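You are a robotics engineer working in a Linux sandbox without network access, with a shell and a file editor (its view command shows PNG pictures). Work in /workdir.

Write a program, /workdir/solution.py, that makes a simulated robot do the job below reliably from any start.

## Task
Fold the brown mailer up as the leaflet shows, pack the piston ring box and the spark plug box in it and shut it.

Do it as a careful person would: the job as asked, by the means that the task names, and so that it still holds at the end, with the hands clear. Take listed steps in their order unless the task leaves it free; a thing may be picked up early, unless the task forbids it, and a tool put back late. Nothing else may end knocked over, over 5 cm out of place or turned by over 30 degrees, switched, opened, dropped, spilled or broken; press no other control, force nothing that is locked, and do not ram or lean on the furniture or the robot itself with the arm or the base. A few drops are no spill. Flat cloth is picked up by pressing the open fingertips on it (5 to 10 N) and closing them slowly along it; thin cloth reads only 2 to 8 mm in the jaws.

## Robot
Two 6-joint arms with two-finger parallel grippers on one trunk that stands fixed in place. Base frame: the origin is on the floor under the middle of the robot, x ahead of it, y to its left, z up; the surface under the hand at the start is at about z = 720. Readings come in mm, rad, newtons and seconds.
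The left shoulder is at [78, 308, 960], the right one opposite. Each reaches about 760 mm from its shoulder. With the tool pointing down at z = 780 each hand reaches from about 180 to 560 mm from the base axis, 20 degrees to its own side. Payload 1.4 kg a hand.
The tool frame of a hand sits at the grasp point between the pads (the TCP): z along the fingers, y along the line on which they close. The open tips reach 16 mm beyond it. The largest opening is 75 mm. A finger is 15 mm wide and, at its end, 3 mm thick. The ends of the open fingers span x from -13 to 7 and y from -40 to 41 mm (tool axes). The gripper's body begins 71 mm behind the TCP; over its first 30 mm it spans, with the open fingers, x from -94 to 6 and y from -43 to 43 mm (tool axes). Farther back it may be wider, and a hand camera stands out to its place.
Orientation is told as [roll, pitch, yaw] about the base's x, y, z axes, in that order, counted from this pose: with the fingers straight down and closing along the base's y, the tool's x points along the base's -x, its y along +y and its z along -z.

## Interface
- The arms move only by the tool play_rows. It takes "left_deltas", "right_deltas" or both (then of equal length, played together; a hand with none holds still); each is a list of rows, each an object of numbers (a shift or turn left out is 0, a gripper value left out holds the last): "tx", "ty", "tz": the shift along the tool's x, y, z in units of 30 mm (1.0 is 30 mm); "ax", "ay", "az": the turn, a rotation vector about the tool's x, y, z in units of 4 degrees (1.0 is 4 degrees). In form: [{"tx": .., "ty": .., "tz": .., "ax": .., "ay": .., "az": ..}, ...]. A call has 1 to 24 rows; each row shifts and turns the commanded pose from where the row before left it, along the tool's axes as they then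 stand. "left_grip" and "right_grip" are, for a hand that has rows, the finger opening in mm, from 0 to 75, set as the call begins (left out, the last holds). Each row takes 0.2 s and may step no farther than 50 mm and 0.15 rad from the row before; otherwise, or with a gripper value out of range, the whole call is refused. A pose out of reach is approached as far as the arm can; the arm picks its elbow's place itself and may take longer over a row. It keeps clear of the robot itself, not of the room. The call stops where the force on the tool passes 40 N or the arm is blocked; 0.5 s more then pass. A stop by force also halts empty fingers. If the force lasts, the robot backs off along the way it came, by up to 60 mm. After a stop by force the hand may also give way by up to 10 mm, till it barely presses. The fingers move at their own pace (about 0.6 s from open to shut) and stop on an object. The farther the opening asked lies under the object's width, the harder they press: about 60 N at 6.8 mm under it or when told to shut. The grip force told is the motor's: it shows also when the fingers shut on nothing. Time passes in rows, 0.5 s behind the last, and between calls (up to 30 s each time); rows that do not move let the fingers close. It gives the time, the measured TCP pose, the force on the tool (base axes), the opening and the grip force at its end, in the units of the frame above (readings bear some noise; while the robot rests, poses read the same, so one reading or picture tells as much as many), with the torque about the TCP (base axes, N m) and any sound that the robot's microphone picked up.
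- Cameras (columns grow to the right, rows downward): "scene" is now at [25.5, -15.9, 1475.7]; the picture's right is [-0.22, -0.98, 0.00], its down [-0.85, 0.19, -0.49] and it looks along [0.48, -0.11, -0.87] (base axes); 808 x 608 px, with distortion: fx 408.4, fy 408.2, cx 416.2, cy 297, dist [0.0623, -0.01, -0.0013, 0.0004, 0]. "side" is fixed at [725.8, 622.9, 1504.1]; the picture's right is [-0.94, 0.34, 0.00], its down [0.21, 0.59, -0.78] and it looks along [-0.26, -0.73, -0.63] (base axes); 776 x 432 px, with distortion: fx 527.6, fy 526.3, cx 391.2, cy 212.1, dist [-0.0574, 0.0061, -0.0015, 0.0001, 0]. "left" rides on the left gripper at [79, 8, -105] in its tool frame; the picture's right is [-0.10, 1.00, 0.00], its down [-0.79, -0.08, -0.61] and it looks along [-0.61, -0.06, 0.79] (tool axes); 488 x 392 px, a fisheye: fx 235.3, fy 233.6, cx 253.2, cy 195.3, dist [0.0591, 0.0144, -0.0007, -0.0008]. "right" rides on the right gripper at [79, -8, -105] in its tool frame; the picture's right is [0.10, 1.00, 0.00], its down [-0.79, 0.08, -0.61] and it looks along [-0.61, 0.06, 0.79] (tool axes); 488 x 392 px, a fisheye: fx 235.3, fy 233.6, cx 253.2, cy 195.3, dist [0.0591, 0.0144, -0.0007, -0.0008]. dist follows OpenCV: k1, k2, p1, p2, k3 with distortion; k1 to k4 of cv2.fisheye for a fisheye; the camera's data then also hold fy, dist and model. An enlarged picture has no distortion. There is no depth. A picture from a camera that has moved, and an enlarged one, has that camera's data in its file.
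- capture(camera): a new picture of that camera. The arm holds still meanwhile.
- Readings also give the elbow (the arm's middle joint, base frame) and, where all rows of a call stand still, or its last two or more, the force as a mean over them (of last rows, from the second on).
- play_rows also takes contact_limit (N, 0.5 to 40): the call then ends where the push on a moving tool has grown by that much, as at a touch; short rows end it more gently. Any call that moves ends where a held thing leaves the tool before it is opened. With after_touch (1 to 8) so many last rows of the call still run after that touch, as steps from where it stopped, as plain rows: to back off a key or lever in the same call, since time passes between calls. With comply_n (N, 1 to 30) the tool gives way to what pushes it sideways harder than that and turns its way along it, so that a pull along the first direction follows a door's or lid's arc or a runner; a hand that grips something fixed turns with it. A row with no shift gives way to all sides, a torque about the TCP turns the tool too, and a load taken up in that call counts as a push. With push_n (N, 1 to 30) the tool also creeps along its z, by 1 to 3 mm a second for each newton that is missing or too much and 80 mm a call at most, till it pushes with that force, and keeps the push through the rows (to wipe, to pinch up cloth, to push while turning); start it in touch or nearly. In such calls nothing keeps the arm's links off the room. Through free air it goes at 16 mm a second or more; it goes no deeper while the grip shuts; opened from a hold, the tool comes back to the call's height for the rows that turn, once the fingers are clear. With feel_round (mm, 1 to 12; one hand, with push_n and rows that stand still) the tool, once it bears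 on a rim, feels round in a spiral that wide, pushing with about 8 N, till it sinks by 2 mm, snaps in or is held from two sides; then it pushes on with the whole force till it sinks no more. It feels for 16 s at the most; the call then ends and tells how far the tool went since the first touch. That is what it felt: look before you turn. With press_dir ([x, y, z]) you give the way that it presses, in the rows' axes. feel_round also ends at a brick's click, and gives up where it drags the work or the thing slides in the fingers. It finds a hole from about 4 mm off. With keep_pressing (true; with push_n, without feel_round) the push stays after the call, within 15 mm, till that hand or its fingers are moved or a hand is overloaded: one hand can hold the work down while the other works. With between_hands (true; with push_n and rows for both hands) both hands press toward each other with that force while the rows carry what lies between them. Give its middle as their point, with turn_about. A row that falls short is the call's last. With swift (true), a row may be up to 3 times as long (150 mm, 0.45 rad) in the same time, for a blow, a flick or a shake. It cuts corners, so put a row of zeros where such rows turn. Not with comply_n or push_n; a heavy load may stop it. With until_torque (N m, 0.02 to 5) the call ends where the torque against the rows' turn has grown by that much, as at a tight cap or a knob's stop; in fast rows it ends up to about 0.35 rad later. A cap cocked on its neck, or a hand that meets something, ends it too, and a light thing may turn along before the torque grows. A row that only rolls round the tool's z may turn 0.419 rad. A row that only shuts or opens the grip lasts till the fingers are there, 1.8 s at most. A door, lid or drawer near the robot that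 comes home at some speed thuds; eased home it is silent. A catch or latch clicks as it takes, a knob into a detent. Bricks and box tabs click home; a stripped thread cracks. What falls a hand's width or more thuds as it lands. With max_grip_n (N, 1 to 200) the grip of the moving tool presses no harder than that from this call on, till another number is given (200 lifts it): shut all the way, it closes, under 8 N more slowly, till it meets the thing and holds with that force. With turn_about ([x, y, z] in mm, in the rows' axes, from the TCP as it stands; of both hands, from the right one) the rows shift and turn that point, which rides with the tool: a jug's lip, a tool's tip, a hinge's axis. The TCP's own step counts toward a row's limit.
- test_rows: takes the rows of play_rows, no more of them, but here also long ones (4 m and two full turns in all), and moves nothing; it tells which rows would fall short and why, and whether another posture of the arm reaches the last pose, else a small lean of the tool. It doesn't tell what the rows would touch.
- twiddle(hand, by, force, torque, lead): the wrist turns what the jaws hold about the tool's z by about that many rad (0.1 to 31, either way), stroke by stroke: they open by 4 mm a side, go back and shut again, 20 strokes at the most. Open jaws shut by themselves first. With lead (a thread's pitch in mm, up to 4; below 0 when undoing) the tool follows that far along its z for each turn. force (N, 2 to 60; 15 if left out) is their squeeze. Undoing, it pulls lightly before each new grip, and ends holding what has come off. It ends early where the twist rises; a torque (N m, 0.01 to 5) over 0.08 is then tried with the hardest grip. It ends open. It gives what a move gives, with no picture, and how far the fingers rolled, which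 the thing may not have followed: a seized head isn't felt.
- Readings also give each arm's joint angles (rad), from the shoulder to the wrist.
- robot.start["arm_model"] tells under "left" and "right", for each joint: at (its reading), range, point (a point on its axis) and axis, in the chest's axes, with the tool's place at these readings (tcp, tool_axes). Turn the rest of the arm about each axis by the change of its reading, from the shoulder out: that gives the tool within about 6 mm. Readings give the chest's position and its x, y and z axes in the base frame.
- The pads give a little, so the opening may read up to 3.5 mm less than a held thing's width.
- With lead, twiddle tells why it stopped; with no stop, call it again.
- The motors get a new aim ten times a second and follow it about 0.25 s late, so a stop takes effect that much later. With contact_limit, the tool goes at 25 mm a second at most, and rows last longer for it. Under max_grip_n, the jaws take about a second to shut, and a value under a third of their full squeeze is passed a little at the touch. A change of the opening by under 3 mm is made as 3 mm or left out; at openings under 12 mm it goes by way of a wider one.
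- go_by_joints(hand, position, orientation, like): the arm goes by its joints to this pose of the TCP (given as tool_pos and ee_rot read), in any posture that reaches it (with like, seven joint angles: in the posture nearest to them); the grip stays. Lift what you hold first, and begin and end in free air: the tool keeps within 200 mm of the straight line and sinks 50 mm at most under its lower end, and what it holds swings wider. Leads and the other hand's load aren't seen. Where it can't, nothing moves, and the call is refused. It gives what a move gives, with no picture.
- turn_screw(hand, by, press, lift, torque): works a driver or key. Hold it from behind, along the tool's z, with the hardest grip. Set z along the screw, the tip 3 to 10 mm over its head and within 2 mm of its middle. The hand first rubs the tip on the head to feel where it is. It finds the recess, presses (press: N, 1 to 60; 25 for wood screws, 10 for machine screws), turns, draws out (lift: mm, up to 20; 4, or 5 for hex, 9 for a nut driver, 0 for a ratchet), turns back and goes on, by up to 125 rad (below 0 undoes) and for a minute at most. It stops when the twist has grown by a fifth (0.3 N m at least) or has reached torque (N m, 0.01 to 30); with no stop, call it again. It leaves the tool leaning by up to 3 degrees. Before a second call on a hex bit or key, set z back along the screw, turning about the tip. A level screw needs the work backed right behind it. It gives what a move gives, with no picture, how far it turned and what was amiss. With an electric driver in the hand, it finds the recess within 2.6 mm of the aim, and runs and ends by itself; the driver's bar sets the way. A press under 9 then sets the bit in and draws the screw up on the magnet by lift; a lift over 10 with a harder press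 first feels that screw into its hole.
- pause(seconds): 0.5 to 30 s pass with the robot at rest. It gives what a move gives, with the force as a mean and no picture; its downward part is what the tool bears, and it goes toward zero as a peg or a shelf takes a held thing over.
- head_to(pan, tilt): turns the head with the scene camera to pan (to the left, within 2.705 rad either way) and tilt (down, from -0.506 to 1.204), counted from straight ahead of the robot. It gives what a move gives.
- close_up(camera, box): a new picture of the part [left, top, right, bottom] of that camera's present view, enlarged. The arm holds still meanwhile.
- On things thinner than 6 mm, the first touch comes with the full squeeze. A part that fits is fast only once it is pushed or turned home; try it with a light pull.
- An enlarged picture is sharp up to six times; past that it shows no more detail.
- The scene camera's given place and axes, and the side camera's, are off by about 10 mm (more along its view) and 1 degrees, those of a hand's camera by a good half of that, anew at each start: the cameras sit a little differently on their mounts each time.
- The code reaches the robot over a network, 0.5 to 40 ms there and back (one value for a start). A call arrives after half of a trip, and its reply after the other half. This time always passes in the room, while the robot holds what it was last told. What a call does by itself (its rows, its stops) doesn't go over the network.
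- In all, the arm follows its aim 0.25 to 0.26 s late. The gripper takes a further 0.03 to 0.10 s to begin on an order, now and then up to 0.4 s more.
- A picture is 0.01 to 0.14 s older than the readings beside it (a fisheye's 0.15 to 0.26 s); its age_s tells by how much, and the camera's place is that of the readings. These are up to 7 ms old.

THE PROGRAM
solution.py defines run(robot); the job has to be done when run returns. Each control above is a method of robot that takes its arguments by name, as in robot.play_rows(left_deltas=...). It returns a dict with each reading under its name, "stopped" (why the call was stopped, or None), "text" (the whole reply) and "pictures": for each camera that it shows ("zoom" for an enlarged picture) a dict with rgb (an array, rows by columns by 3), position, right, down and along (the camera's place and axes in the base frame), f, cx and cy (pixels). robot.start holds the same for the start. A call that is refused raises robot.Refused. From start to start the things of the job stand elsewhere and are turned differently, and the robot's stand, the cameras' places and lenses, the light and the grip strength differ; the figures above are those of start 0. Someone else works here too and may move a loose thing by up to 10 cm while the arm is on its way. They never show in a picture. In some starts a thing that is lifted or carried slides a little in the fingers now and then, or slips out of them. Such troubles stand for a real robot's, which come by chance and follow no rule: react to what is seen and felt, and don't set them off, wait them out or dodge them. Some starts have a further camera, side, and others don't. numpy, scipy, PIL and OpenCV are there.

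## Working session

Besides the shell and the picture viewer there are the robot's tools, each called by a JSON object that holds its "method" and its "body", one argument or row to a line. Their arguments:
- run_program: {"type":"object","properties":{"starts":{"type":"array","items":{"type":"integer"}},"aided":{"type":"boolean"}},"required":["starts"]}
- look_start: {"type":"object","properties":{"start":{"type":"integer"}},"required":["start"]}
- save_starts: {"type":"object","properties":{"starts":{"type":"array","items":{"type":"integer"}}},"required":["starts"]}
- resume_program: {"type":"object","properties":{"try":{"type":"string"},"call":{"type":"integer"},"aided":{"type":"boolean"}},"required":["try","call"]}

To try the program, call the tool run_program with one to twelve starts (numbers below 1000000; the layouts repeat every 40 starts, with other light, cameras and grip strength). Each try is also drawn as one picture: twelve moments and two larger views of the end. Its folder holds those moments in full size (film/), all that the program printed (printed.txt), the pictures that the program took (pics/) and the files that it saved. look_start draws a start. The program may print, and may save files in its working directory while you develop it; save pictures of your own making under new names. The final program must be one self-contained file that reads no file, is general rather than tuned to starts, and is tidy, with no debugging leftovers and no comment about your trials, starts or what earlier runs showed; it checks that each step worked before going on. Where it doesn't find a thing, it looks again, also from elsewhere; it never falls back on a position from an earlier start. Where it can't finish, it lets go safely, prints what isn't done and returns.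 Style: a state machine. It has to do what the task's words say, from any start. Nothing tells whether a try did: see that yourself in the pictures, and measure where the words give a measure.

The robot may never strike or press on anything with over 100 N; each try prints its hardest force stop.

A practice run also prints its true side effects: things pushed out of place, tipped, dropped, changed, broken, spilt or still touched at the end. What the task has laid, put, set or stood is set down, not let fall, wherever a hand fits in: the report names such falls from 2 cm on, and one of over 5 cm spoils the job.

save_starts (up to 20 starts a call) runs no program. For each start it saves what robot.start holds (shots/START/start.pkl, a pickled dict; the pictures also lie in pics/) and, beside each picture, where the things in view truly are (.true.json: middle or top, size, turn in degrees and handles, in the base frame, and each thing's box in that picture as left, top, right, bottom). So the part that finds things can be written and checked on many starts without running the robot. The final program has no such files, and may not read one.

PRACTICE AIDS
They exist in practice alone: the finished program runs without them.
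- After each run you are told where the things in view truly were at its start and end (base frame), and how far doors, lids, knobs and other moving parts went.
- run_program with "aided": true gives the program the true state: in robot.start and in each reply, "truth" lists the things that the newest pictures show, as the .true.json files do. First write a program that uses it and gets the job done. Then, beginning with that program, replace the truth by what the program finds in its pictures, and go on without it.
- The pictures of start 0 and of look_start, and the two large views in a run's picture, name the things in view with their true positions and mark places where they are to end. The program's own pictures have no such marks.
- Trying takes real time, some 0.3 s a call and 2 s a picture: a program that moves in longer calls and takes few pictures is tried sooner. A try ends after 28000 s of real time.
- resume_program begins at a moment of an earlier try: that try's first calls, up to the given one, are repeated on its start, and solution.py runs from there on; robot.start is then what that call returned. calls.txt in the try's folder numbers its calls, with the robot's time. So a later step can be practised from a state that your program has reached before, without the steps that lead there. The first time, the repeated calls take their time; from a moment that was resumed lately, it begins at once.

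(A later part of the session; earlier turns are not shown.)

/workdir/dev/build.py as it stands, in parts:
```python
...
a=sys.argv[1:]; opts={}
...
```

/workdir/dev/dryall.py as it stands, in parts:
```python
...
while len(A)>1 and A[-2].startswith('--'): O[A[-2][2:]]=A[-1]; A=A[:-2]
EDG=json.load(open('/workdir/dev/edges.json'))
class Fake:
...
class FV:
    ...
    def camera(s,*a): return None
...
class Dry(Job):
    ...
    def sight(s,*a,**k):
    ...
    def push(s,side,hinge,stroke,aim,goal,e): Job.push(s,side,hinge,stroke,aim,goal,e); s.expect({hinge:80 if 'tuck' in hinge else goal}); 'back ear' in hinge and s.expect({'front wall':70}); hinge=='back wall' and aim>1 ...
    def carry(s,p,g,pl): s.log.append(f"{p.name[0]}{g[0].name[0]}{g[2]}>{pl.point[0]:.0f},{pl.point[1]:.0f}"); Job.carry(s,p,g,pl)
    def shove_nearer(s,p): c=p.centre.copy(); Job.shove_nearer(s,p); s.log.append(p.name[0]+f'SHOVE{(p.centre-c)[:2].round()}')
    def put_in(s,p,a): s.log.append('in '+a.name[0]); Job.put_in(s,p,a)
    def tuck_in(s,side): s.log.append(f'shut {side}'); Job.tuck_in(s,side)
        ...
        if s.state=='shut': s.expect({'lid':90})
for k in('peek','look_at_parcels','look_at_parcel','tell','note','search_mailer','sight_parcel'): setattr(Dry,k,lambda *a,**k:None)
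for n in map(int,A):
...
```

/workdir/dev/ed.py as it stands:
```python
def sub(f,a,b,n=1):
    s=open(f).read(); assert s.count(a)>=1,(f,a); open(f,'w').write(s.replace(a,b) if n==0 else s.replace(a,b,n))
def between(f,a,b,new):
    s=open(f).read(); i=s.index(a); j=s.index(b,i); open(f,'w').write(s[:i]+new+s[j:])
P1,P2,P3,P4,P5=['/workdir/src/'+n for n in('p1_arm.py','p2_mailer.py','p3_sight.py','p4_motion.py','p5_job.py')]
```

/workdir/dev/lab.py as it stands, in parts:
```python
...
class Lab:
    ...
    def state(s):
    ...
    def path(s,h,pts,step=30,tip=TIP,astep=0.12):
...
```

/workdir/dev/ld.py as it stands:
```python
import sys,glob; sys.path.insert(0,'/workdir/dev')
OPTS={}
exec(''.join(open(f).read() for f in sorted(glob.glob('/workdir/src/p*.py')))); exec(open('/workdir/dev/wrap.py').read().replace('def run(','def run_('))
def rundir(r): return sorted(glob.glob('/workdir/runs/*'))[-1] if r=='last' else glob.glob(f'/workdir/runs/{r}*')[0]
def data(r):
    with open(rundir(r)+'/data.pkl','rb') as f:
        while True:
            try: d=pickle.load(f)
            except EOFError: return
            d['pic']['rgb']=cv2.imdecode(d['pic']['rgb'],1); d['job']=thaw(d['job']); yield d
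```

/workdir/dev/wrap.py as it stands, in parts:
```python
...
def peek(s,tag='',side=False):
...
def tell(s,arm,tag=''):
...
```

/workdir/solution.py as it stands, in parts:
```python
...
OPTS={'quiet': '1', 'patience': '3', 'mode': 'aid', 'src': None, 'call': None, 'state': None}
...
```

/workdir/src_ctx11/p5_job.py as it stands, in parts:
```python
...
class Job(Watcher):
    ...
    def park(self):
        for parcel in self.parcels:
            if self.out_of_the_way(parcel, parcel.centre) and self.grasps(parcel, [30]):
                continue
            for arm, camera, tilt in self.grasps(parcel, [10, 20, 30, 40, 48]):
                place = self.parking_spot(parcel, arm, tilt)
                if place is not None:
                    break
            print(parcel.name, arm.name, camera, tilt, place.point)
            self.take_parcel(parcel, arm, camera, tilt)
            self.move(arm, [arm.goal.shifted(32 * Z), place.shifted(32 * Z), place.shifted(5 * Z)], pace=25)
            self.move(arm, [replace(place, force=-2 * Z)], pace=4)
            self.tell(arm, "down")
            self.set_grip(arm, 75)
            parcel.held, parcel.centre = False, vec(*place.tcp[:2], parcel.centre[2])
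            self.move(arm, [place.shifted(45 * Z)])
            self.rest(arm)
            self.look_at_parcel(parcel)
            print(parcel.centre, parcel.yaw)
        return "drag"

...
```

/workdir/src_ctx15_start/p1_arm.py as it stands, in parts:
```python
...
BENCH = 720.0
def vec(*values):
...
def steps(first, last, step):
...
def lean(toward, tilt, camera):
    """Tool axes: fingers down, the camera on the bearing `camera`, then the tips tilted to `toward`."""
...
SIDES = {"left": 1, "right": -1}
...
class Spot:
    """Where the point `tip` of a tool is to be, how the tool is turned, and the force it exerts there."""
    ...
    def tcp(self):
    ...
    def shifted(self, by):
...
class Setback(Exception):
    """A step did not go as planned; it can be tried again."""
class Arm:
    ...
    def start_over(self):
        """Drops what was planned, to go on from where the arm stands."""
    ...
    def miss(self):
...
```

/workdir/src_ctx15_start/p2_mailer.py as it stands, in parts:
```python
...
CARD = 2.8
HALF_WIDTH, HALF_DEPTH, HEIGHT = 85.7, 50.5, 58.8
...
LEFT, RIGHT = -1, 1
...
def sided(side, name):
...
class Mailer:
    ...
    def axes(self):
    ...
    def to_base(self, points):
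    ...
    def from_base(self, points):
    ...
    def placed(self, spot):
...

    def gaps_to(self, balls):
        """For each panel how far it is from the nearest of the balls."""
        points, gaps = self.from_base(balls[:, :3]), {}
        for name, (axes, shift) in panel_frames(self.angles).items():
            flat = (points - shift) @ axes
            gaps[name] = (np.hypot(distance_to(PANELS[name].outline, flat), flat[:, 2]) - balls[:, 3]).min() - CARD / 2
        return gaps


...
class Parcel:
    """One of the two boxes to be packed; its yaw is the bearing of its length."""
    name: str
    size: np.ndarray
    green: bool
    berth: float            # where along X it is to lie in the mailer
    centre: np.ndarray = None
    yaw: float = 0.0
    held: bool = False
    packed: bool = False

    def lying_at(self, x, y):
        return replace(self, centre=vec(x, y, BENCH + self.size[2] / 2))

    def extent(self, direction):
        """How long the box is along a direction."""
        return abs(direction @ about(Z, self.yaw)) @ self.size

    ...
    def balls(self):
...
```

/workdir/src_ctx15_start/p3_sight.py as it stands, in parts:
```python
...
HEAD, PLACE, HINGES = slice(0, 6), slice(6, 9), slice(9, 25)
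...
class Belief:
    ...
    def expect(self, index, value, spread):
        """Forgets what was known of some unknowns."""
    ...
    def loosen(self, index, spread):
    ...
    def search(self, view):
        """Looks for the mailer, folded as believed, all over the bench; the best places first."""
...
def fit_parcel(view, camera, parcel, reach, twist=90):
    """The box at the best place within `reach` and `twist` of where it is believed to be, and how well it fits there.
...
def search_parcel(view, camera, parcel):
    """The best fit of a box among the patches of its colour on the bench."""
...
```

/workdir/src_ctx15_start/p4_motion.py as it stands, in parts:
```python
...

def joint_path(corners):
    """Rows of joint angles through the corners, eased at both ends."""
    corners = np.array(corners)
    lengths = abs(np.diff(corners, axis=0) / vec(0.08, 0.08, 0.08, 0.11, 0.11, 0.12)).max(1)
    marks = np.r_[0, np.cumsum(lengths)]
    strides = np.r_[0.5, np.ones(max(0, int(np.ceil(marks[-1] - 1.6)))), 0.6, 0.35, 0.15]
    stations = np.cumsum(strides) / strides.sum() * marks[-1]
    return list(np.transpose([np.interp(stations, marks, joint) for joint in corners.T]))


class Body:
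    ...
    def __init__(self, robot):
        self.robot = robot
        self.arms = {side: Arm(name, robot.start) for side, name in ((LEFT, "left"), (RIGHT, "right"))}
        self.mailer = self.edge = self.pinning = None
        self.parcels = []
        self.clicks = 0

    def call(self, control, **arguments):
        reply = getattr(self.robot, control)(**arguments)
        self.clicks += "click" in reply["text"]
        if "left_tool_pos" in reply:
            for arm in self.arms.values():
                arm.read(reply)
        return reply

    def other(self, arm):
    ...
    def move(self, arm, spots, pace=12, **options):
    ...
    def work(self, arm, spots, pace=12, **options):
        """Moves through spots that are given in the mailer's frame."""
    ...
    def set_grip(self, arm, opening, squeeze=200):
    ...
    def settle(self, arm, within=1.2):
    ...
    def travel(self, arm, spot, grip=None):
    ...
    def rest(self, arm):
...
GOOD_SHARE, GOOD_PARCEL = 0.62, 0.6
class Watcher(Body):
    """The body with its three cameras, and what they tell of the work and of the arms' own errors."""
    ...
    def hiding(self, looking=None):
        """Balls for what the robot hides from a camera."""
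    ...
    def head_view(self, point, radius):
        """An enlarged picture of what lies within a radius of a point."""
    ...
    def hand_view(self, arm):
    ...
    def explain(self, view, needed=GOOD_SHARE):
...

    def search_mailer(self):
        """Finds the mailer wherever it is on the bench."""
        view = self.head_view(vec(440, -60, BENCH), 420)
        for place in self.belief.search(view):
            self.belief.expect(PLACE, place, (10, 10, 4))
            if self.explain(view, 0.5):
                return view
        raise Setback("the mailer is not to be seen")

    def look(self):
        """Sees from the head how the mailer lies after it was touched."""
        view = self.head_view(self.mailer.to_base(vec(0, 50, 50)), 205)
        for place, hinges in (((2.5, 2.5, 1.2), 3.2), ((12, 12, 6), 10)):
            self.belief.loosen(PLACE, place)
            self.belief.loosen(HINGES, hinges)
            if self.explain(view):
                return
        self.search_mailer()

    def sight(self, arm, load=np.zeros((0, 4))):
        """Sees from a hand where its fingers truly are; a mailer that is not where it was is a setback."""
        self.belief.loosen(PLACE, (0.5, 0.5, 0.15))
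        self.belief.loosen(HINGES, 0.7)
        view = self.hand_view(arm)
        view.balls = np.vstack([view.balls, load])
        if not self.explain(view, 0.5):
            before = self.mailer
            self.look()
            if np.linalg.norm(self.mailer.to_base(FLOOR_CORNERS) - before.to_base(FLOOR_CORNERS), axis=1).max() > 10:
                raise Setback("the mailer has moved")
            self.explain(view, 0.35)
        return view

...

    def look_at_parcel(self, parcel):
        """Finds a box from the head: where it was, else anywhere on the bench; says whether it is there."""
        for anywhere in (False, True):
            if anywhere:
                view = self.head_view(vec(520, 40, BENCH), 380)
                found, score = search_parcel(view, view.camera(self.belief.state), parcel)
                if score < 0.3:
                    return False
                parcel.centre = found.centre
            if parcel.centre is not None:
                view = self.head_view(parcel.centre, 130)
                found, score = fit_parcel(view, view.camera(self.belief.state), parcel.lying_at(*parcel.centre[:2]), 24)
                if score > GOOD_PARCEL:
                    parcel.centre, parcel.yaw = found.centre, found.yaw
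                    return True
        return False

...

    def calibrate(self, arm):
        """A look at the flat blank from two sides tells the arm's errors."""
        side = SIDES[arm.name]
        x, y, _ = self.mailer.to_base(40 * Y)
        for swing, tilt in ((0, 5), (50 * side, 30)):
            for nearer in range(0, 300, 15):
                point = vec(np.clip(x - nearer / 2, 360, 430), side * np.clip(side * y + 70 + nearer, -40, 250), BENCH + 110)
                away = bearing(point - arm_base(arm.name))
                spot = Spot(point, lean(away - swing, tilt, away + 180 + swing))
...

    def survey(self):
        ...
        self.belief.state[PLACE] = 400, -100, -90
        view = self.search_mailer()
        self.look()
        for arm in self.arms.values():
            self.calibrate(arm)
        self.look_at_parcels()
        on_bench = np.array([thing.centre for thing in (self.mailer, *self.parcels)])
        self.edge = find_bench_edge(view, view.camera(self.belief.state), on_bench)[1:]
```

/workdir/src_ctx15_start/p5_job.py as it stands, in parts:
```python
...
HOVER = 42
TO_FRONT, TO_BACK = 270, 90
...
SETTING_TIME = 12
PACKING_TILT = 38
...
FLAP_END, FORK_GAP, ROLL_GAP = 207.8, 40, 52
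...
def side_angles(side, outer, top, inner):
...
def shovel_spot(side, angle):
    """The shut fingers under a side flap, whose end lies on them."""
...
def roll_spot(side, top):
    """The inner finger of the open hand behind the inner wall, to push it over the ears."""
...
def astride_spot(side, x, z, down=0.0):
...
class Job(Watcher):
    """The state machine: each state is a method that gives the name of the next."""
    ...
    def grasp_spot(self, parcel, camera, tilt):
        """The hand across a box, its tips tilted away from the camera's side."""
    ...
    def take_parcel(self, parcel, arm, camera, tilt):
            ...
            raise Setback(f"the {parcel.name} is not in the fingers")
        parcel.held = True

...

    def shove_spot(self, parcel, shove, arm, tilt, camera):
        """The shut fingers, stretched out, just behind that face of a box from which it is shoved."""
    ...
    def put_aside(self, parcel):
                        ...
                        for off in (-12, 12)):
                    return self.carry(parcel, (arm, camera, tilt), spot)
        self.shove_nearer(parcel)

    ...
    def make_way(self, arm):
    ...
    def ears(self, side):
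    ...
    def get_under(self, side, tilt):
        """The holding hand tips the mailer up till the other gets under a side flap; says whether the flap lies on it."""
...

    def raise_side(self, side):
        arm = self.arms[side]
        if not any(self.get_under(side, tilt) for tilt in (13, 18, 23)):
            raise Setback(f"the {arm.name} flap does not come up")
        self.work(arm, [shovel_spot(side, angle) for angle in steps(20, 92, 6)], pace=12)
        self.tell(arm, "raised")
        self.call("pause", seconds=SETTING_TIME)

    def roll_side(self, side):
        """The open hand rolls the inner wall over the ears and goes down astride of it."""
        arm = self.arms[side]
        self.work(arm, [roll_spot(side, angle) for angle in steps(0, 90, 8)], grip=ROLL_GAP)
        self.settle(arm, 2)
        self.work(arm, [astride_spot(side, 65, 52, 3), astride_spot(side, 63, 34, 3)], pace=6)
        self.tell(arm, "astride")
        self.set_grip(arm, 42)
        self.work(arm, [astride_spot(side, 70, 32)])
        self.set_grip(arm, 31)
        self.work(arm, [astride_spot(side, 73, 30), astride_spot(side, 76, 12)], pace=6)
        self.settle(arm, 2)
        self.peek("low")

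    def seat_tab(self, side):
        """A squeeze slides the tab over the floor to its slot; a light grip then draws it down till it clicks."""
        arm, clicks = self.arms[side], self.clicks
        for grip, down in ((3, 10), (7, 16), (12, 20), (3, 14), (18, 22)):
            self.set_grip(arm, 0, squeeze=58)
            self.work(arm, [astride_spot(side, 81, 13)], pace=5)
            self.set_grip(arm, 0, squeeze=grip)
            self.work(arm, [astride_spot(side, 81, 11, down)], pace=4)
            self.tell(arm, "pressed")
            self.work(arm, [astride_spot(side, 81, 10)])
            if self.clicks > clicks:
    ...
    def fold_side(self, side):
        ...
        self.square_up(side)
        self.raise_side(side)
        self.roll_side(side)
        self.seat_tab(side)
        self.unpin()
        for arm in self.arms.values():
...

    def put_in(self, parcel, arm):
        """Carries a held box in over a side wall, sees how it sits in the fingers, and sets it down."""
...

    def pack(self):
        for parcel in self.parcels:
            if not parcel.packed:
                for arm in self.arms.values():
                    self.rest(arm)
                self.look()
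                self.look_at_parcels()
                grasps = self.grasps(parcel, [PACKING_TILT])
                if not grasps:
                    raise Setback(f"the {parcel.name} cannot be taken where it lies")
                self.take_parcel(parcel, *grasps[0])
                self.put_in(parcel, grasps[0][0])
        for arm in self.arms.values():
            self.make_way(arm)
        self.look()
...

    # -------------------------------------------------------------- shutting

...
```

```bash
cd /workdir && cat > /tmp/e1.py <<'EOF'
import sys; sys.path.insert(0,'/workdir/dev')
from ed import *
# ---- looking
between(P4,'    def search_mailer(self):','    def sight(self, arm','''    def bench_view(self):
        return self.head_view(vec(460, -20, BENCH), 420)

    def wide_views(self):
        """The whole bench as the head sees it, and then as each hand does from high up."""
        yield self.bench_view()
        for arm in self.arms.values():
            self.travel(arm, lookout_spot(arm.name), grip=75)
            view = self.hand_view(arm)
            self.rest(arm)
            yield view

    def search_mailer(self, view):
        """Whether a view shows the mailer anywhere on the bench."""
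        known = self.belief.state.copy(), self.belief.covariance.copy()
        for place in self.belief.search(view):
            self.belief.expect(PLACE, place, (10, 10, 4))
            if self.explain(view, 0.5):
                return True
        self.belief.state, self.belief.covariance = known
        return False

    def track_mailer(self):
        """Whether the head sees the mailer about where and as it is believed to be."""
        view = self.head_view(self.mailer.to_base(vec(0, 50, 50)), 205)
        for place, hinges in (((2.5, 2.5, 1.2), 3.2), ((12, 12, 6), 10)):
            self.belief.loosen(PLACE, place)
            self.belief.loosen(HINGES, hinges)
            if self.explain(view):
                return True
        return False

    def look(self):
        """Sees how the mailer lies after it was touched; the hands stay where they are."""
        if not (self.track_mailer() or self.search_mailer(self.bench_view())):
            raise Setback("the mailer is not to be seen")

    def find_mailer(self):
        if not any(self.search_mailer(view) for view in self.wide_views()):
            raise Setback("the mailer is nowhere to be seen")
        self.track_mailer()

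''')
between(P4,'    def look_at_parcel(self, parcel):','    def calibrate(','''    def track_parcel(self, parcel):
        """Whether the head sees a box about where it is believed to be."""
        if parcel.centre is None:
            return False
        view = self.head_view(parcel.centre, 130)
        found, score = fit_parcel(view, view.camera(self.belief.state), parcel.lying_at(*parcel.centre[:2]), 24)
        if score > GOOD_PARCEL:
            parcel.centre, parcel.yaw = found.centre, found.yaw
        return score > GOOD_PARCEL

    def find_parcel(self, parcel):
        for view in self.wide_views():
            found, score = search_parcel(view, view.camera(self.belief.state), parcel)
            if score > 0.3:
                parcel.centre, parcel.yaw = parcel.lying_at(*found.centre[:2]).centre, found.yaw
                if self.track_parcel(parcel) or score > GOOD_PARCEL or self.mailer.contains(parcel.centre):
                    return
        raise Setback(f"the {parcel.name} is nowhere to be seen")

    def look_at_parcels(self):
        for parcel in self.parcels:
            if not parcel.packed:
                if not self.track_parcel(parcel):
                    self.find_parcel(parcel)
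                parcel.packed = self.mailer.contains(parcel.centre)

''')
sub(P4,'''        view = self.search_mailer()
        self.look()
        for arm in self.arms.values():
            self.calibrate(arm)
        self.look_at_parcels()
        on_bench = np.array([thing.centre for thing in (self.mailer, *self.parcels)])
''','''        self.find_mailer()
        for arm in self.arms.values():
            self.calibrate(arm)
        self.look_at_parcels()
        view, on_bench = self.bench_view(), np.array([thing.centre for thing in (self.mailer, *self.parcels)])
''')
sub(P4,'''def joint_path(''','''def lookout_spot(name):
    return Spot(vec(350, 270 * SIDES[name], 920), lean(0, 0, 125 * SIDES[name]))


def joint_path(''')
sub(P2,'''    def gaps_to(self, balls):
        """For each''','''    def contains(self, point):
        """Whether a point lies between the four walls, once these stand."""
        standing = min(self.angles[sided(side, "outer wall")] for side in (LEFT, RIGHT)) > 75
        return bool(standing and (abs(self.from_base(point)[:2]) < (HALF_WIDTH - 12, HALF_DEPTH - 8)).all())

    def gaps_to(self, balls):
        """For each''')
sub(P2,'''    held: bool = False
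''','''    held: tuple = None      # while it is carried: the arm, where that took it, and the fingers' gap
''')
sub(P5,'''            self.search_mailer()
            self.look()
''','''            self.find_mailer()
''')
sub(P5,'''        self.look()
        self.look_at_parcels()
        return "park"
''','''        if not self.track_mailer():
            self.find_mailer()
        self.look_at_parcels()
        return "park"
''')
# ---- boxes in the hand
sub(P5,'''        self.pinning = None
        for parcel in self.parcels:
            parcel.held = False
        for arm in arms:
            arm.start_over()
''','''        self.pinning = None
        for parcel in self.parcels:
            if parcel.held:
                self.put_back(parcel)
        for arm in arms:
            arm.start_over()
''')
between(P5,'        parcel.held = True','    def shove_spot(','''        parcel.held = arm, spot, arm.gap

    def is_held(self, parcel):
        arm, _, gap = parcel.held
        return abs(arm.gap - gap) < 4

    def set_down(self, parcel, spot, opening):
        """Lowers a held box till it bears, takes the load off the hand and opens that."""
        arm = parcel.held[0]
        self.move(arm, [replace(spot, force=-2 * Z)], pace=3)
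        self.tell(arm, "down")
        if not self.is_held(parcel):
            raise Setback(f"the {parcel.name} has left the fingers")
        self.move(arm, [arm.spot()])
        self.set_grip(arm, opening)
        parcel.held, parcel.centre = None, parcel.lying_at(*spot.tcp[:2]).centre

    def carry(self, parcel, place, lift=HOVER):
        arm = parcel.held[0]
        self.move(arm, [arm.goal.shifted(lift * Z)], pace=20)
        self.travel(arm, place.shifted(HOVER * Z))
        self.move(arm, [place.shifted(6 * Z)])
        self.set_down(parcel, place, 75)
        self.move(arm, [place.shifted(HOVER * Z)])
        self.rest(arm)

    def put_back(self, parcel):
        """Returns a box that is still in the fingers to where it was taken from."""
        arm, spot, _ = parcel.held
        arm.start_over()
        if self.is_held(parcel):
            near = np.linalg.norm((arm.goal.point - spot.point)[:2]) < 30
            self.carry(parcel, spot, max(0, BENCH + (20 if near else 110) - arm.goal.point[2]))
        parcel.held = None

''')
sub(P5,'''                    return self.carry(parcel, (arm, camera, tilt), spot)
''','''                    self.take_parcel(parcel, arm, camera, tilt)
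                    return self.carry(parcel, spot)
''')
between(P5,'    def put_in(self, parcel, arm):','    def pack(self):','''    def slid_in_hand(self, parcel, expected):
        """How much farther toward the lid a held box is than expected, beyond the room that it has between the walls."""
        arm, room = parcel.held[0], HALF_DEPTH - 7 - parcel.size[0] / 2
        carried = replace(parcel, centre=self.mailer.to_base(expected) - arm.miss(), yaw=self.mailer.yaw + 90)
        before, view = arm.spot().point, self.sight(arm, carried.balls())
        carried.centre += arm.spot().point - before
        view.balls = self.hiding(arm)
        found, score = fit_parcel(view, view.camera(self.belief.state), carried, 16, 10)
        slid = (found.centre - carried.centre) @ self.mailer.axes[:, 1] * (score > GOOD_PARCEL)
        self.note("in hand", round(score, 2), (found.centre - carried.centre) @ self.mailer.axes, found.yaw - carried.yaw)
        return np.clip(slid - np.clip(slid, -room, room), -8, 8)

    def put_in(self, parcel):
        """Carries a held box in over a side wall and sets it down toward the back, clear of the tuck flap's way."""
        arm, berth, over = parcel.held[0], vec(parcel.berth, 0.5, CARD + parcel.size[2] / 2), vec(0, -8, 76)
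        spot = self.grasp_spot(replace(parcel, centre=berth), TO_FRONT, PACKING_TILT)
        above = spot.shifted(over)
        self.move(arm, [arm.goal.shifted(90 * Z)], pace=20)
        self.travel(arm, self.mailer.placed(above.shifted(vec(-SIDES[arm.name] * 215 - parcel.berth, 0, 15))))
        self.work(arm, [above], pace=25)
        self.settle(arm, 2.5)
        spot = spot.shifted(-self.slid_in_hand(parcel, berth + over) * Y)
        self.work(arm, [spot.shifted(66 * Z)])
        self.settle(arm, 1.5)
        self.work(arm, [spot.shifted(6 * Z)], pace=8)
        self.tell(arm, "inside")
        if arm.miss()[2] < -25:
            raise Setback(f"the {parcel.name} has caught on a wall")
        self.work(arm, [spot.shifted(vec(0, 3.5, 4))])
        self.settle(arm, 1.5)
        self.set_down(parcel, self.mailer.placed(spot.shifted(3.5 * Y)), parcel.size[1] + 11)
        parcel.packed = True
        self.work(arm, [spot.shifted(30 * Z), above])
        self.peek("packed")

''')
between(P5,'    def pack(self):','        for arm in self.arms.values():\n            self.make_way(arm)\n        self.look()\n        return "tuck_flap"','''    def pack(self):
        for parcel in self.parcels:
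            if parcel.packed:
                continue
            for arm in self.arms.values():
                self.rest(arm)
            self.look()
            self.look_at_parcels()
            grasps = self.grasps(parcel, [PACKING_TILT])
            if not grasps:
                raise Setback(f"the {parcel.name} cannot be taken where it lies")
            self.take_parcel(parcel, *grasps[0])
            self.put_in(parcel)
''')
# ---- sides: tries after a setback
between(P5,'    def raise_side(self, side):','    def seat_tab(','''    def raise_side(self, side):
        arm, first = self.arms[side], max(20, self.mailer.angles[sided(side, "outer wall")] - 15)
        if first > 20:
            self.travel(arm, self.mailer.placed(shovel_spot(side, first).shifted(25 * side * X)), grip=0)
            self.sight(arm)
        elif not any(self.get_under(side, tilt) for tilt in (13, 18, 23)):
            raise Setback(f"the {arm.name} flap does not come up")
        self.expect(side_angles(side, 55, 10, 10), 18)
        self.work(arm, [shovel_spot(side, angle) for angle in steps(first, 92, 6)], pace=12)
        self.tell(arm, "raised")
        self.call("pause", seconds=SETTING_TIME)

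    def roll_side(self, side):
        """The open hand rolls the inner wall over the ears."""
        arm = self.arms[side]
        self.work(arm, [roll_spot(side, angle) for angle in steps(0, 90, 8)], grip=ROLL_GAP)
        self.settle(arm, 2)
        self.expect(side_angles(side, 85, 75, 75), 12)

    def straddle(self, side):
        """It goes down astride of the rolled wall and gathers it in between the fingers."""
        arm = self.arms[side]
        self.work(arm, [astride_spot(side, 65, 52, 3), astride_spot(side, 63, 34, 3)], pace=6)
        self.tell(arm, "astride")
        self.set_grip(arm, 42)
        self.work(arm, [astride_spot(side, 70, 32)])
        self.set_grip(arm, 31)
        self.work(arm, [astride_spot(side, 73, 30), astride_spot(side, 76, 12)], pace=6)
        self.settle(arm, 2)
        self.peek("low")

''')
sub(P5,'''        self.raise_side(side)
        self.roll_side(side)
        self.seat_tab(side)
''','''        if self.mailer.angles[sided(side, "inner wall")] < 45:
            self.raise_side(side)
            self.roll_side(side)
        else:
            self.travel(self.arms[side], self.mailer.placed(astride_spot(side, 72, 90)), grip=ROLL_GAP)
            self.sight(self.arms[side])
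            self.work(self.arms[side], [astride_spot(side, 72, 52)])
        self.straddle(side)
        self.seat_tab(side)
''')
f='/workdir/dev/dryall.py'
sub(f,'''    def carry(s,p,g,pl): s.log.append(f"{p.name[0]}{g[0].name[0]}{g[2]}>{pl.point[0]:.0f},{pl.point[1]:.0f}"); Job.carry(s,p,g,pl)''','''    def carry(s,p,pl,*a): s.log.append(f"{p.name[0]}{p.held[0].name[0]}>{pl.point[0]:.0f},{pl.point[1]:.0f}"); Job.carry(s,p,pl,*a)''')
sub(f,"def put_in(s,p,a): s.log.append('in '+a.name[0]); Job.put_in(s,p,a)","def put_in(s,p): s.log.append('in '+p.held[0].name[0]); Job.put_in(s,p)")
sub(f,"'look_at_parcel','tell','note','search_mailer'","'tell','note','find_mailer'")
EOF
python3 /tmp/e1.py && python3 dev/build.py && cd dev && OMP_NUM_THREADS=1 python3 dryall.py 0 1 4 10 12 13
```

```text
0 e193 [405. -15.] sSHOVE[-80.   1.] sl>648,300 pl>648,209 leg92/28 leg92/28 in l in l shut 1 | 311c 2520r 11s 
1 e107 [400.  20.] sl>583,375 pr>403,184 pl>645,285 leg66/22 leg122/40 in l in l shut -1 | 318c 2517r 12s 
      right_ears/travel r back -5; right_ears/push r back -10
4 e132 [400.  10.] sl>630,376 pl>648,285 leg126/14 leg54/6 in l in l shut -1 | 306c 2453r 9s 
      right_ears/travel r back -1
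10 e216 [405. -55.] sl>645,239 pl>648,148 leg60/27 in l in l shut 1 | 295c 2301r 9s 
12 e357 [415.  10.] pl>403,376 sl>513,407 leg219/-6 in l in l shut -1 | 298c 2311r 8s 
13 e155 [400.  10.] sl>645,300 pl>423,116 pl>645,209 leg114/61 in l in l shut -1 | 308c 2419r 10s 
```

```bash
cd /workdir && cat > /tmp/e2.py <<'EOF'
import sys; sys.path.insert(0,'/workdir/dev')
from ed import *
between(P5,'    def pack(self):','    # -------------------------------------------------------------- shutting','''    def pack(self):
        for arm in self.arms.values():
            self.rest(arm)
        self.look()
        self.look_at_parcels()
        parcel = next((parcel for parcel in self.parcels if not parcel.packed), None)
        if parcel is None:
            return "tuck_flap"
        grasps = self.grasps(parcel, [PACKING_TILT])
        if not grasps:
            raise Setback(f"the {parcel.name} cannot be taken where it lies")
        self.take_parcel(parcel, *grasps[0])
        self.put_in(parcel)
        return "pack"

''')
EOF
python3 /tmp/e2.py; cat dev/exp.py | head -30; cat >> dev/wrap.py <<'EOF'
if OPTS.get('blind'):
    def wide(s,orig=Watcher.wide_views):
        for v in islice(orig(s),1,None):
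            T=s.robot.fresh; cv2.imwrite(f"v{s.robot.n:03d}_lookout.jpg",v.given.picture['rgb'][...,::-1])
            for p in s.parcels:
                f,sc=search_parcel(v,v.camera(s.belief.state),p); print('lookout',v.arm.name,p.name,round(sc,2),None if f.centre is None else f.centre,T.get(p.name,{}).get('centre'))
            yield v
    Watcher.wide_views=wide
EOF
python3 dev/build.py aid --stop park --blind 1 --patience 1
```

```text
def snap(self,arm,tag,point,half=45):
    time.sleep(.4); v=self.hand_view(arm); c=v.camera(self.belief.state); u=c.project(self.mailer.to_base(vec(*point)))
    u=np.clip(u,(half*1.25,half),(488-half*1.25,392-half))
    r=self.call('close_up',camera=arm.name,box=[int(u[0]-half*1.25),int(u[1]-half),int(u[0]+half*1.25),int(u[1]+half)])
    cv2.imwrite(f"v{self.robot.n:03d}_{tag}_peek.jpg",r['pictures']['zoom']['rgb'][...,::-1]); print(f'[{self.robot.n}] snap',tag,truth_text(self))
Job.snap=snap
def slot(self,tag,side=1):
    im=self.head_view(self.mailer.to_base(vec(side*70,0,25)),55).given.picture['rgb']
    cv2.imwrite(f"v{self.robot.n:03d}_{tag}_peek.jpg",im[...,::-1]); print(f'[{self.robot.n}] peek {tag}',truth_text(self))
Job.slot=slot
def exp(self):
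    self.hold_lid(RIGHT)
    side,hinge,stroke=LEFT,'tuck flap',TUCK_FLAP
    def spot(angle, effort=0.0, off=0.0):
        return stroke.spot(side, hinge, {**self.mailer.angles, hinge: angle}, effort, off)
    arm=self.arms[side]; first = spot(0, off=10)
    self.travel(arm, self.mailer.placed(first.shifted(-35 * first.axes[:, 2])), grip=0)
    self.sight(arm); self.work(arm, [first]); self.settle(arm, 2.5)
    for a in range(0,90,15):
        self.work(arm, [spot(angle, min(1, angle / 40)) for angle in steps(a, a+15, 6)], pace=14)
        self.tell(arm,str(a+15)); self.tell(self.arms[RIGHT]); self.peek(str(a+15),side=True)
    return 'done'
Job.exp=exp
```

{"method": "run_program", "body": {
  "starts": [5,8],
  "aided": true
}}

```text
start 5: the program ran to its end; ended at 62 s after 33 calls; force stops 0; side effects: none; picture: runs/080_start5/film.png
truly, at the start (base frame, mm): brown mailer middle [341.0, -71.0, 721.0], turned -121.0 degrees; piston ring box middle [530.0, 145.0, 728.0], turned -90.0 degrees; brown mailer inside top [344.0, -73.0, 723.0], turned -121.0 degrees; spark plug box middle [362.0, 154.0, 730.0], turned 167.0 degrees; brown mailer right back ear middle [353.0, -201.0, 721.0], turned to 0.0 degrees (shut 90.0, open 0.0); brown mailer right lid wing middle [426.0, -236.0, 721.0], turned to 0.0 degrees (shut 90.0, open 0.0); brown mailer back wall middle [409.0, -113.0, 721.0], turned to -0.0 degrees (shut 90.0, open 0.0); brown mailer lid middle [476.0, -154.0, 721.0], turned to -0.0 degrees (shut 90.0, open 0.0); brown mailer right outer wall middle [280.0, -170.0, 721.0], turned to -0.0 degrees (shut 90.0, open 0.0); brown mailer right wall top middle [263.0, -198.0, 721.0], turned to -0.0 degrees (shut 90.0, open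 0.0); brown mailer right inner wall middle [247.0, -225.0, 721.0], turned to -0.0 degrees (shut 90.0, open 0.0); brown mailer tuck flap middle [540.0, -193.0, 721.0], turned to -0.0 degrees (shut 90.0, open 0.0); lapping stick middle [350.0, -370.0, 729.0], turned -127.0 degrees; brown mailer left inner wall middle [435.0, 83.0, 721.0], turned to -0.0 degrees (shut 90.0, open 0.0); brown mailer left lid wing middle [526.0, -72.0, 721.0], turned to 0.0 degrees (shut 90.0, open 0.0); brown mailer left back ear middle [462.0, -23.0, 721.0], turned to 0.0 degrees (shut 90.0, open 0.0)
truly, at the end (base frame, mm): brown mailer middle [341.0, -71.0, 721.0], turned -121.0 degrees; piston ring box middle [530.0, 145.0, 728.0], turned -90.0 degrees; brown mailer inside top [344.0, -73.0, 723.0], turned -121.0 degrees; spark plug box middle [362.0, 154.0, 730.0], turned 167.0 degrees; wire brush middle [262.0, -474.0, 740.0], turned -60.0 degrees; lapping stick middle [350.0, -370.0, 729.0], turned -127.0 degrees; piston middle [417.0, -530.0, 743.0], turned -105.0 degrees; spark plug middle [107.0, -498.0, 728.0], turned -85.0 degrees; brown mailer right inner wall middle [247.0, -225.0, 721.0], turned to -0.0 degrees (shut 90.0, open 0.0); brown mailer right wall top middle [263.0, -198.0, 721.0], turned to -0.0 degrees (shut 90.0, open 0.0); brown mailer right back ear middle [353.0, -201.0, 721.0], turned to 0.0 degrees (shut 90.0, open 0.0); brown mailer right lid wing middle [426.0, -236.0, 721.0], turned to 0.0 degrees (shut 90.0, open 0.0); steel rinsing cup middle [361.0, -658.0, 758.0], turned -135.0 degrees; brown mailer right outer wall middle [280.0, -170.0, 721.0], turned to -0.0 degrees (shut 90.0, open 0.0); head nut middle [193.0, -653.0, 729.0], turned -135.0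 degrees; copper washer middle [223.0, -682.0, 725.0], turned -135.0 degrees
truly, parts that move: brown mailer right back ear turns from 90 (shut) to 0 (open) degrees: 0 at the start, 0 to 0 on the way, 0 at the end; brown mailer right lid wing turns from 90 (shut) to 0 (open) degrees: 0 at the start, 0 to 0 on the way, 0 at the end; brown mailer back wall turns from 90 (shut) to 0 (open) degrees: -0 at the start, -0 to -0 on the way, -0 at the end; brown mailer lid turns from 90 (shut) to 0 (open) degrees: -0 at the start, -0 to -0 on the way, -0 at the end; brown mailer right outer wall turns from 90 (shut) to 0 (open) degrees: -0 at the start, -0 to -0 on the way, -0 at the end; brown mailer right wall top turns from 90 (shut) to 0 (open) degrees: -0 at the start, -0 to -0 on the way, -0 at the end; brown mailer right inner wall turns from 90 (shut) to 0 (open) degrees: -0 at the start, -0 to -0 on the way, -0 at the end; brown mailer tuck flap turns from 90 (shut) to 0 (open) degrees: -0 at the start, -0 to -0 on the way, -0 at the end
== [0] find 19:49:47 t=0 cpu=1
lookout left piston ring box 0.7 [464.1 170.6 732.7] [530.0, 145.0, 728.0]
lookout left spark plug box 1.22 [326.5 169.2 716. ] [362.0, 154.0, 730.0]
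[8] sight l 0.43 corr [-4.4 -4.1  0.7]
[8] sight l 0.34 corr [-5.3 -5.2  1.4]
[8] sight l 0.41 corr [-15.4  17.1   1.2]
lookout right piston ring box 1.19 [529.2 156.7 714. ] [530.0, 145.0, 728.0]
lookout right spark plug box 0 None [362.0, 154.0, 730.0]
[11] sight r 0.78 corr [ 11.9 -14.2  11.3]
[12] LOOK 0.94 box 341,-71,0 -121 t0 | 
[14] sight l 0.87 corr [18.8 12.  14.1]
lookout left piston ring box 0.59 [537.8 142.7 727.3] [530.0, 145.0, 728.0]
lookout left spark plug box 1.27 [371.8 142.5 719.3] [362.0, 154.0, 730.0]
lookout left piston ring box 0.6 [539.2 140.9 725.3] [530.0, 145.0, 728.0]
lookout left spark plug box 1.28 [372.5 142.1 718.7] [362.0, 154.0, 730.0]
== [33] stop before park 19:51:04 t=60 cpu=15
END 33 park 19:51:04 cpu=15

start 8: the program ran to its end; ended at 52 s after 30 calls; force stops 0; side effects: none; picture: runs/080_start8/film.png
truly, at the start (base frame, mm): brown mailer middle [263.0, -81.0, 721.0], turned -117.0 degrees; piston ring box middle [510.0, 228.0, 728.0], turned 41.0 degrees; brown mailer inside top [266.0, -83.0, 723.0], turned -117.0 degrees; spark plug box middle [467.0, 85.0, 730.0], turned -88.0 degrees; brown mailer back wall middle [334.0, -117.0, 721.0], turned to -0.0 degrees (shut 90.0, open 0.0); brown mailer lid middle [404.0, -153.0, 721.0], turned to -0.0 degrees (shut 90.0, open 0.0); brown mailer right back ear middle [285.0, -210.0, 721.0], turned to 0.0 degrees (shut 90.0, open 0.0); brown mailer left back ear middle [380.0, -24.0, 721.0], turned to 0.0 degrees (shut 90.0, open 0.0); brown mailer right outer wall middle [210.0, -184.0, 721.0], turned to -0.0 degrees (shut 90.0, open 0.0); brown mailer left outer wall middle [315.0, 22.0, 721.0], turned to -0.0 degrees (shut 90.0, open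 0.0); brown mailer front wall middle [192.0, -45.0, 721.0], turned to 0.0 degrees (shut 90.0, open 0.0); brown mailer right lid wing middle [361.0, -238.0, 721.0], turned to 0.0 degrees (shut 90.0, open 0.0); brown mailer left lid wing middle [448.0, -68.0, 721.0], turned to 0.0 degrees (shut 90.0, open 0.0); brown mailer right wall top middle [196.0, -213.0, 721.0], turned to -0.0 degrees (shut 90.0, open 0.0); brown mailer left wall top middle [330.0, 51.0, 721.0], turned to -0.0 degrees (shut 90.0, open 0.0); brown mailer right front ear middle [145.0, -138.0, 721.0], turned to -0.0 degrees (shut 90.0, open 0.0)
truly, at the end (base frame, mm): brown mailer middle [263.0, -81.0, 721.0], turned -117.0 degrees; piston ring box middle [510.0, 228.0, 728.0], turned 41.0 degrees; brown mailer inside top [266.0, -83.0, 723.0], turned -117.0 degrees; spark plug box middle [467.0, 85.0, 730.0], turned -88.0 degrees; wire brush middle [262.0, -474.0, 740.0], turned -60.0 degrees; lapping stick middle [350.0, -370.0, 729.0], turned -127.0 degrees; piston middle [417.0, -530.0, 743.0], turned -105.0 degrees; spark plug middle [107.0, -498.0, 728.0], turned -85.0 degrees; brown mailer right lid wing middle [361.0, -238.0, 721.0], turned to 0.0 degrees (shut 90.0, open 0.0); brown mailer right inner wall middle [181.0, -242.0, 721.0], turned to -0.0 degrees (shut 90.0, open 0.0); brown mailer right back ear middle [285.0, -210.0, 721.0], turned to 0.0 degrees (shut 90.0, open 0.0); steel rinsing cup middle [361.0, -658.0, 758.0], turned -135.0 degrees; brown mailer right wall top middle [196.0, -213.0, 721.0], turned to -0.0 degrees (shut 90.0, open 0.0); head nut middle [193.0, -653.0, 729.0], turned -135.0 degrees; brown mailer right outer wall middle [210.0, -184.0, 721.0],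 turned to -0.0 degrees (shut 90.0, open 0.0); copper washer middle [223.0, -682.0, 725.0], turned -135.0 degrees
truly, parts that move: brown mailer back wall turns from 90 (shut) to 0 (open) degrees: -0 at the start, -0 to -0 on the way, -0 at the end; brown mailer lid turns from 90 (shut) to 0 (open) degrees: -0 at the start, -0 to -0 on the way, -0 at the end; brown mailer right back ear turns from 90 (shut) to 0 (open) degrees: 0 at the start, 0 to 0 on the way, 0 at the end; brown mailer left back ear turns from 90 (shut) to 0 (open) degrees: 0 at the start, 0 to 0 on the way, 0 at the end; brown mailer right outer wall turns from 90 (shut) to 0 (open) degrees: -0 at the start, -0 to -0 on the way, -0 at the end; brown mailer left outer wall turns from 90 (shut) to 0 (open) degrees: -0 at the start, -0 to -0 on the way, -0 at the end; brown mailer front wall turns from 90 (shut) to 0 (open) degrees: 0 at the start, 0 to 0 on the way, 0 at the end; brown mailer right lid wing turns from 90 (shut) to 0 (open) degrees: 0 at the start, 0 to 0 on the way, 0 at the end
== [0] find 19:49:48 t=0 cpu=1
lookout left piston ring box 0.89 [493.9 227.8 714. ] [510.0, 228.0, 728.0]
lookout left spark plug box 1.17 [452.1  83.3 716. ] [467.0, 85.0, 730.0]
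[8] sight l 0.79 corr [ -2.2 -23.5  10.6]
[9] LOOK 0.95 box 263,-81,0 -117 t0 | 
[16] sight r 0.83 corr [-12.7   4.9   9.8]
lookout left piston ring box 0.62 [506.7 232.  730. ] [510.0, 228.0, 728.0]
lookout left spark plug box 1.26 [474.3  76.2 716. ] [467.0, 85.0, 730.0]
lookout left piston ring box 0.61 [509.6 231.5 726. ] [510.0, 228.0, 728.0]
lookout left spark plug box 1.26 [474.5  76.5 716. ] [467.0, 85.0, 730.0]
== [30] stop before park 19:50:50 t=50 cpu=11
END 30 park 19:50:50 cpu=11
```

```bash
cd /workdir && python3 dev/build.py aid --patience 3 --quiet 1 && cp -r src src_081
```

```text
(no output)
```

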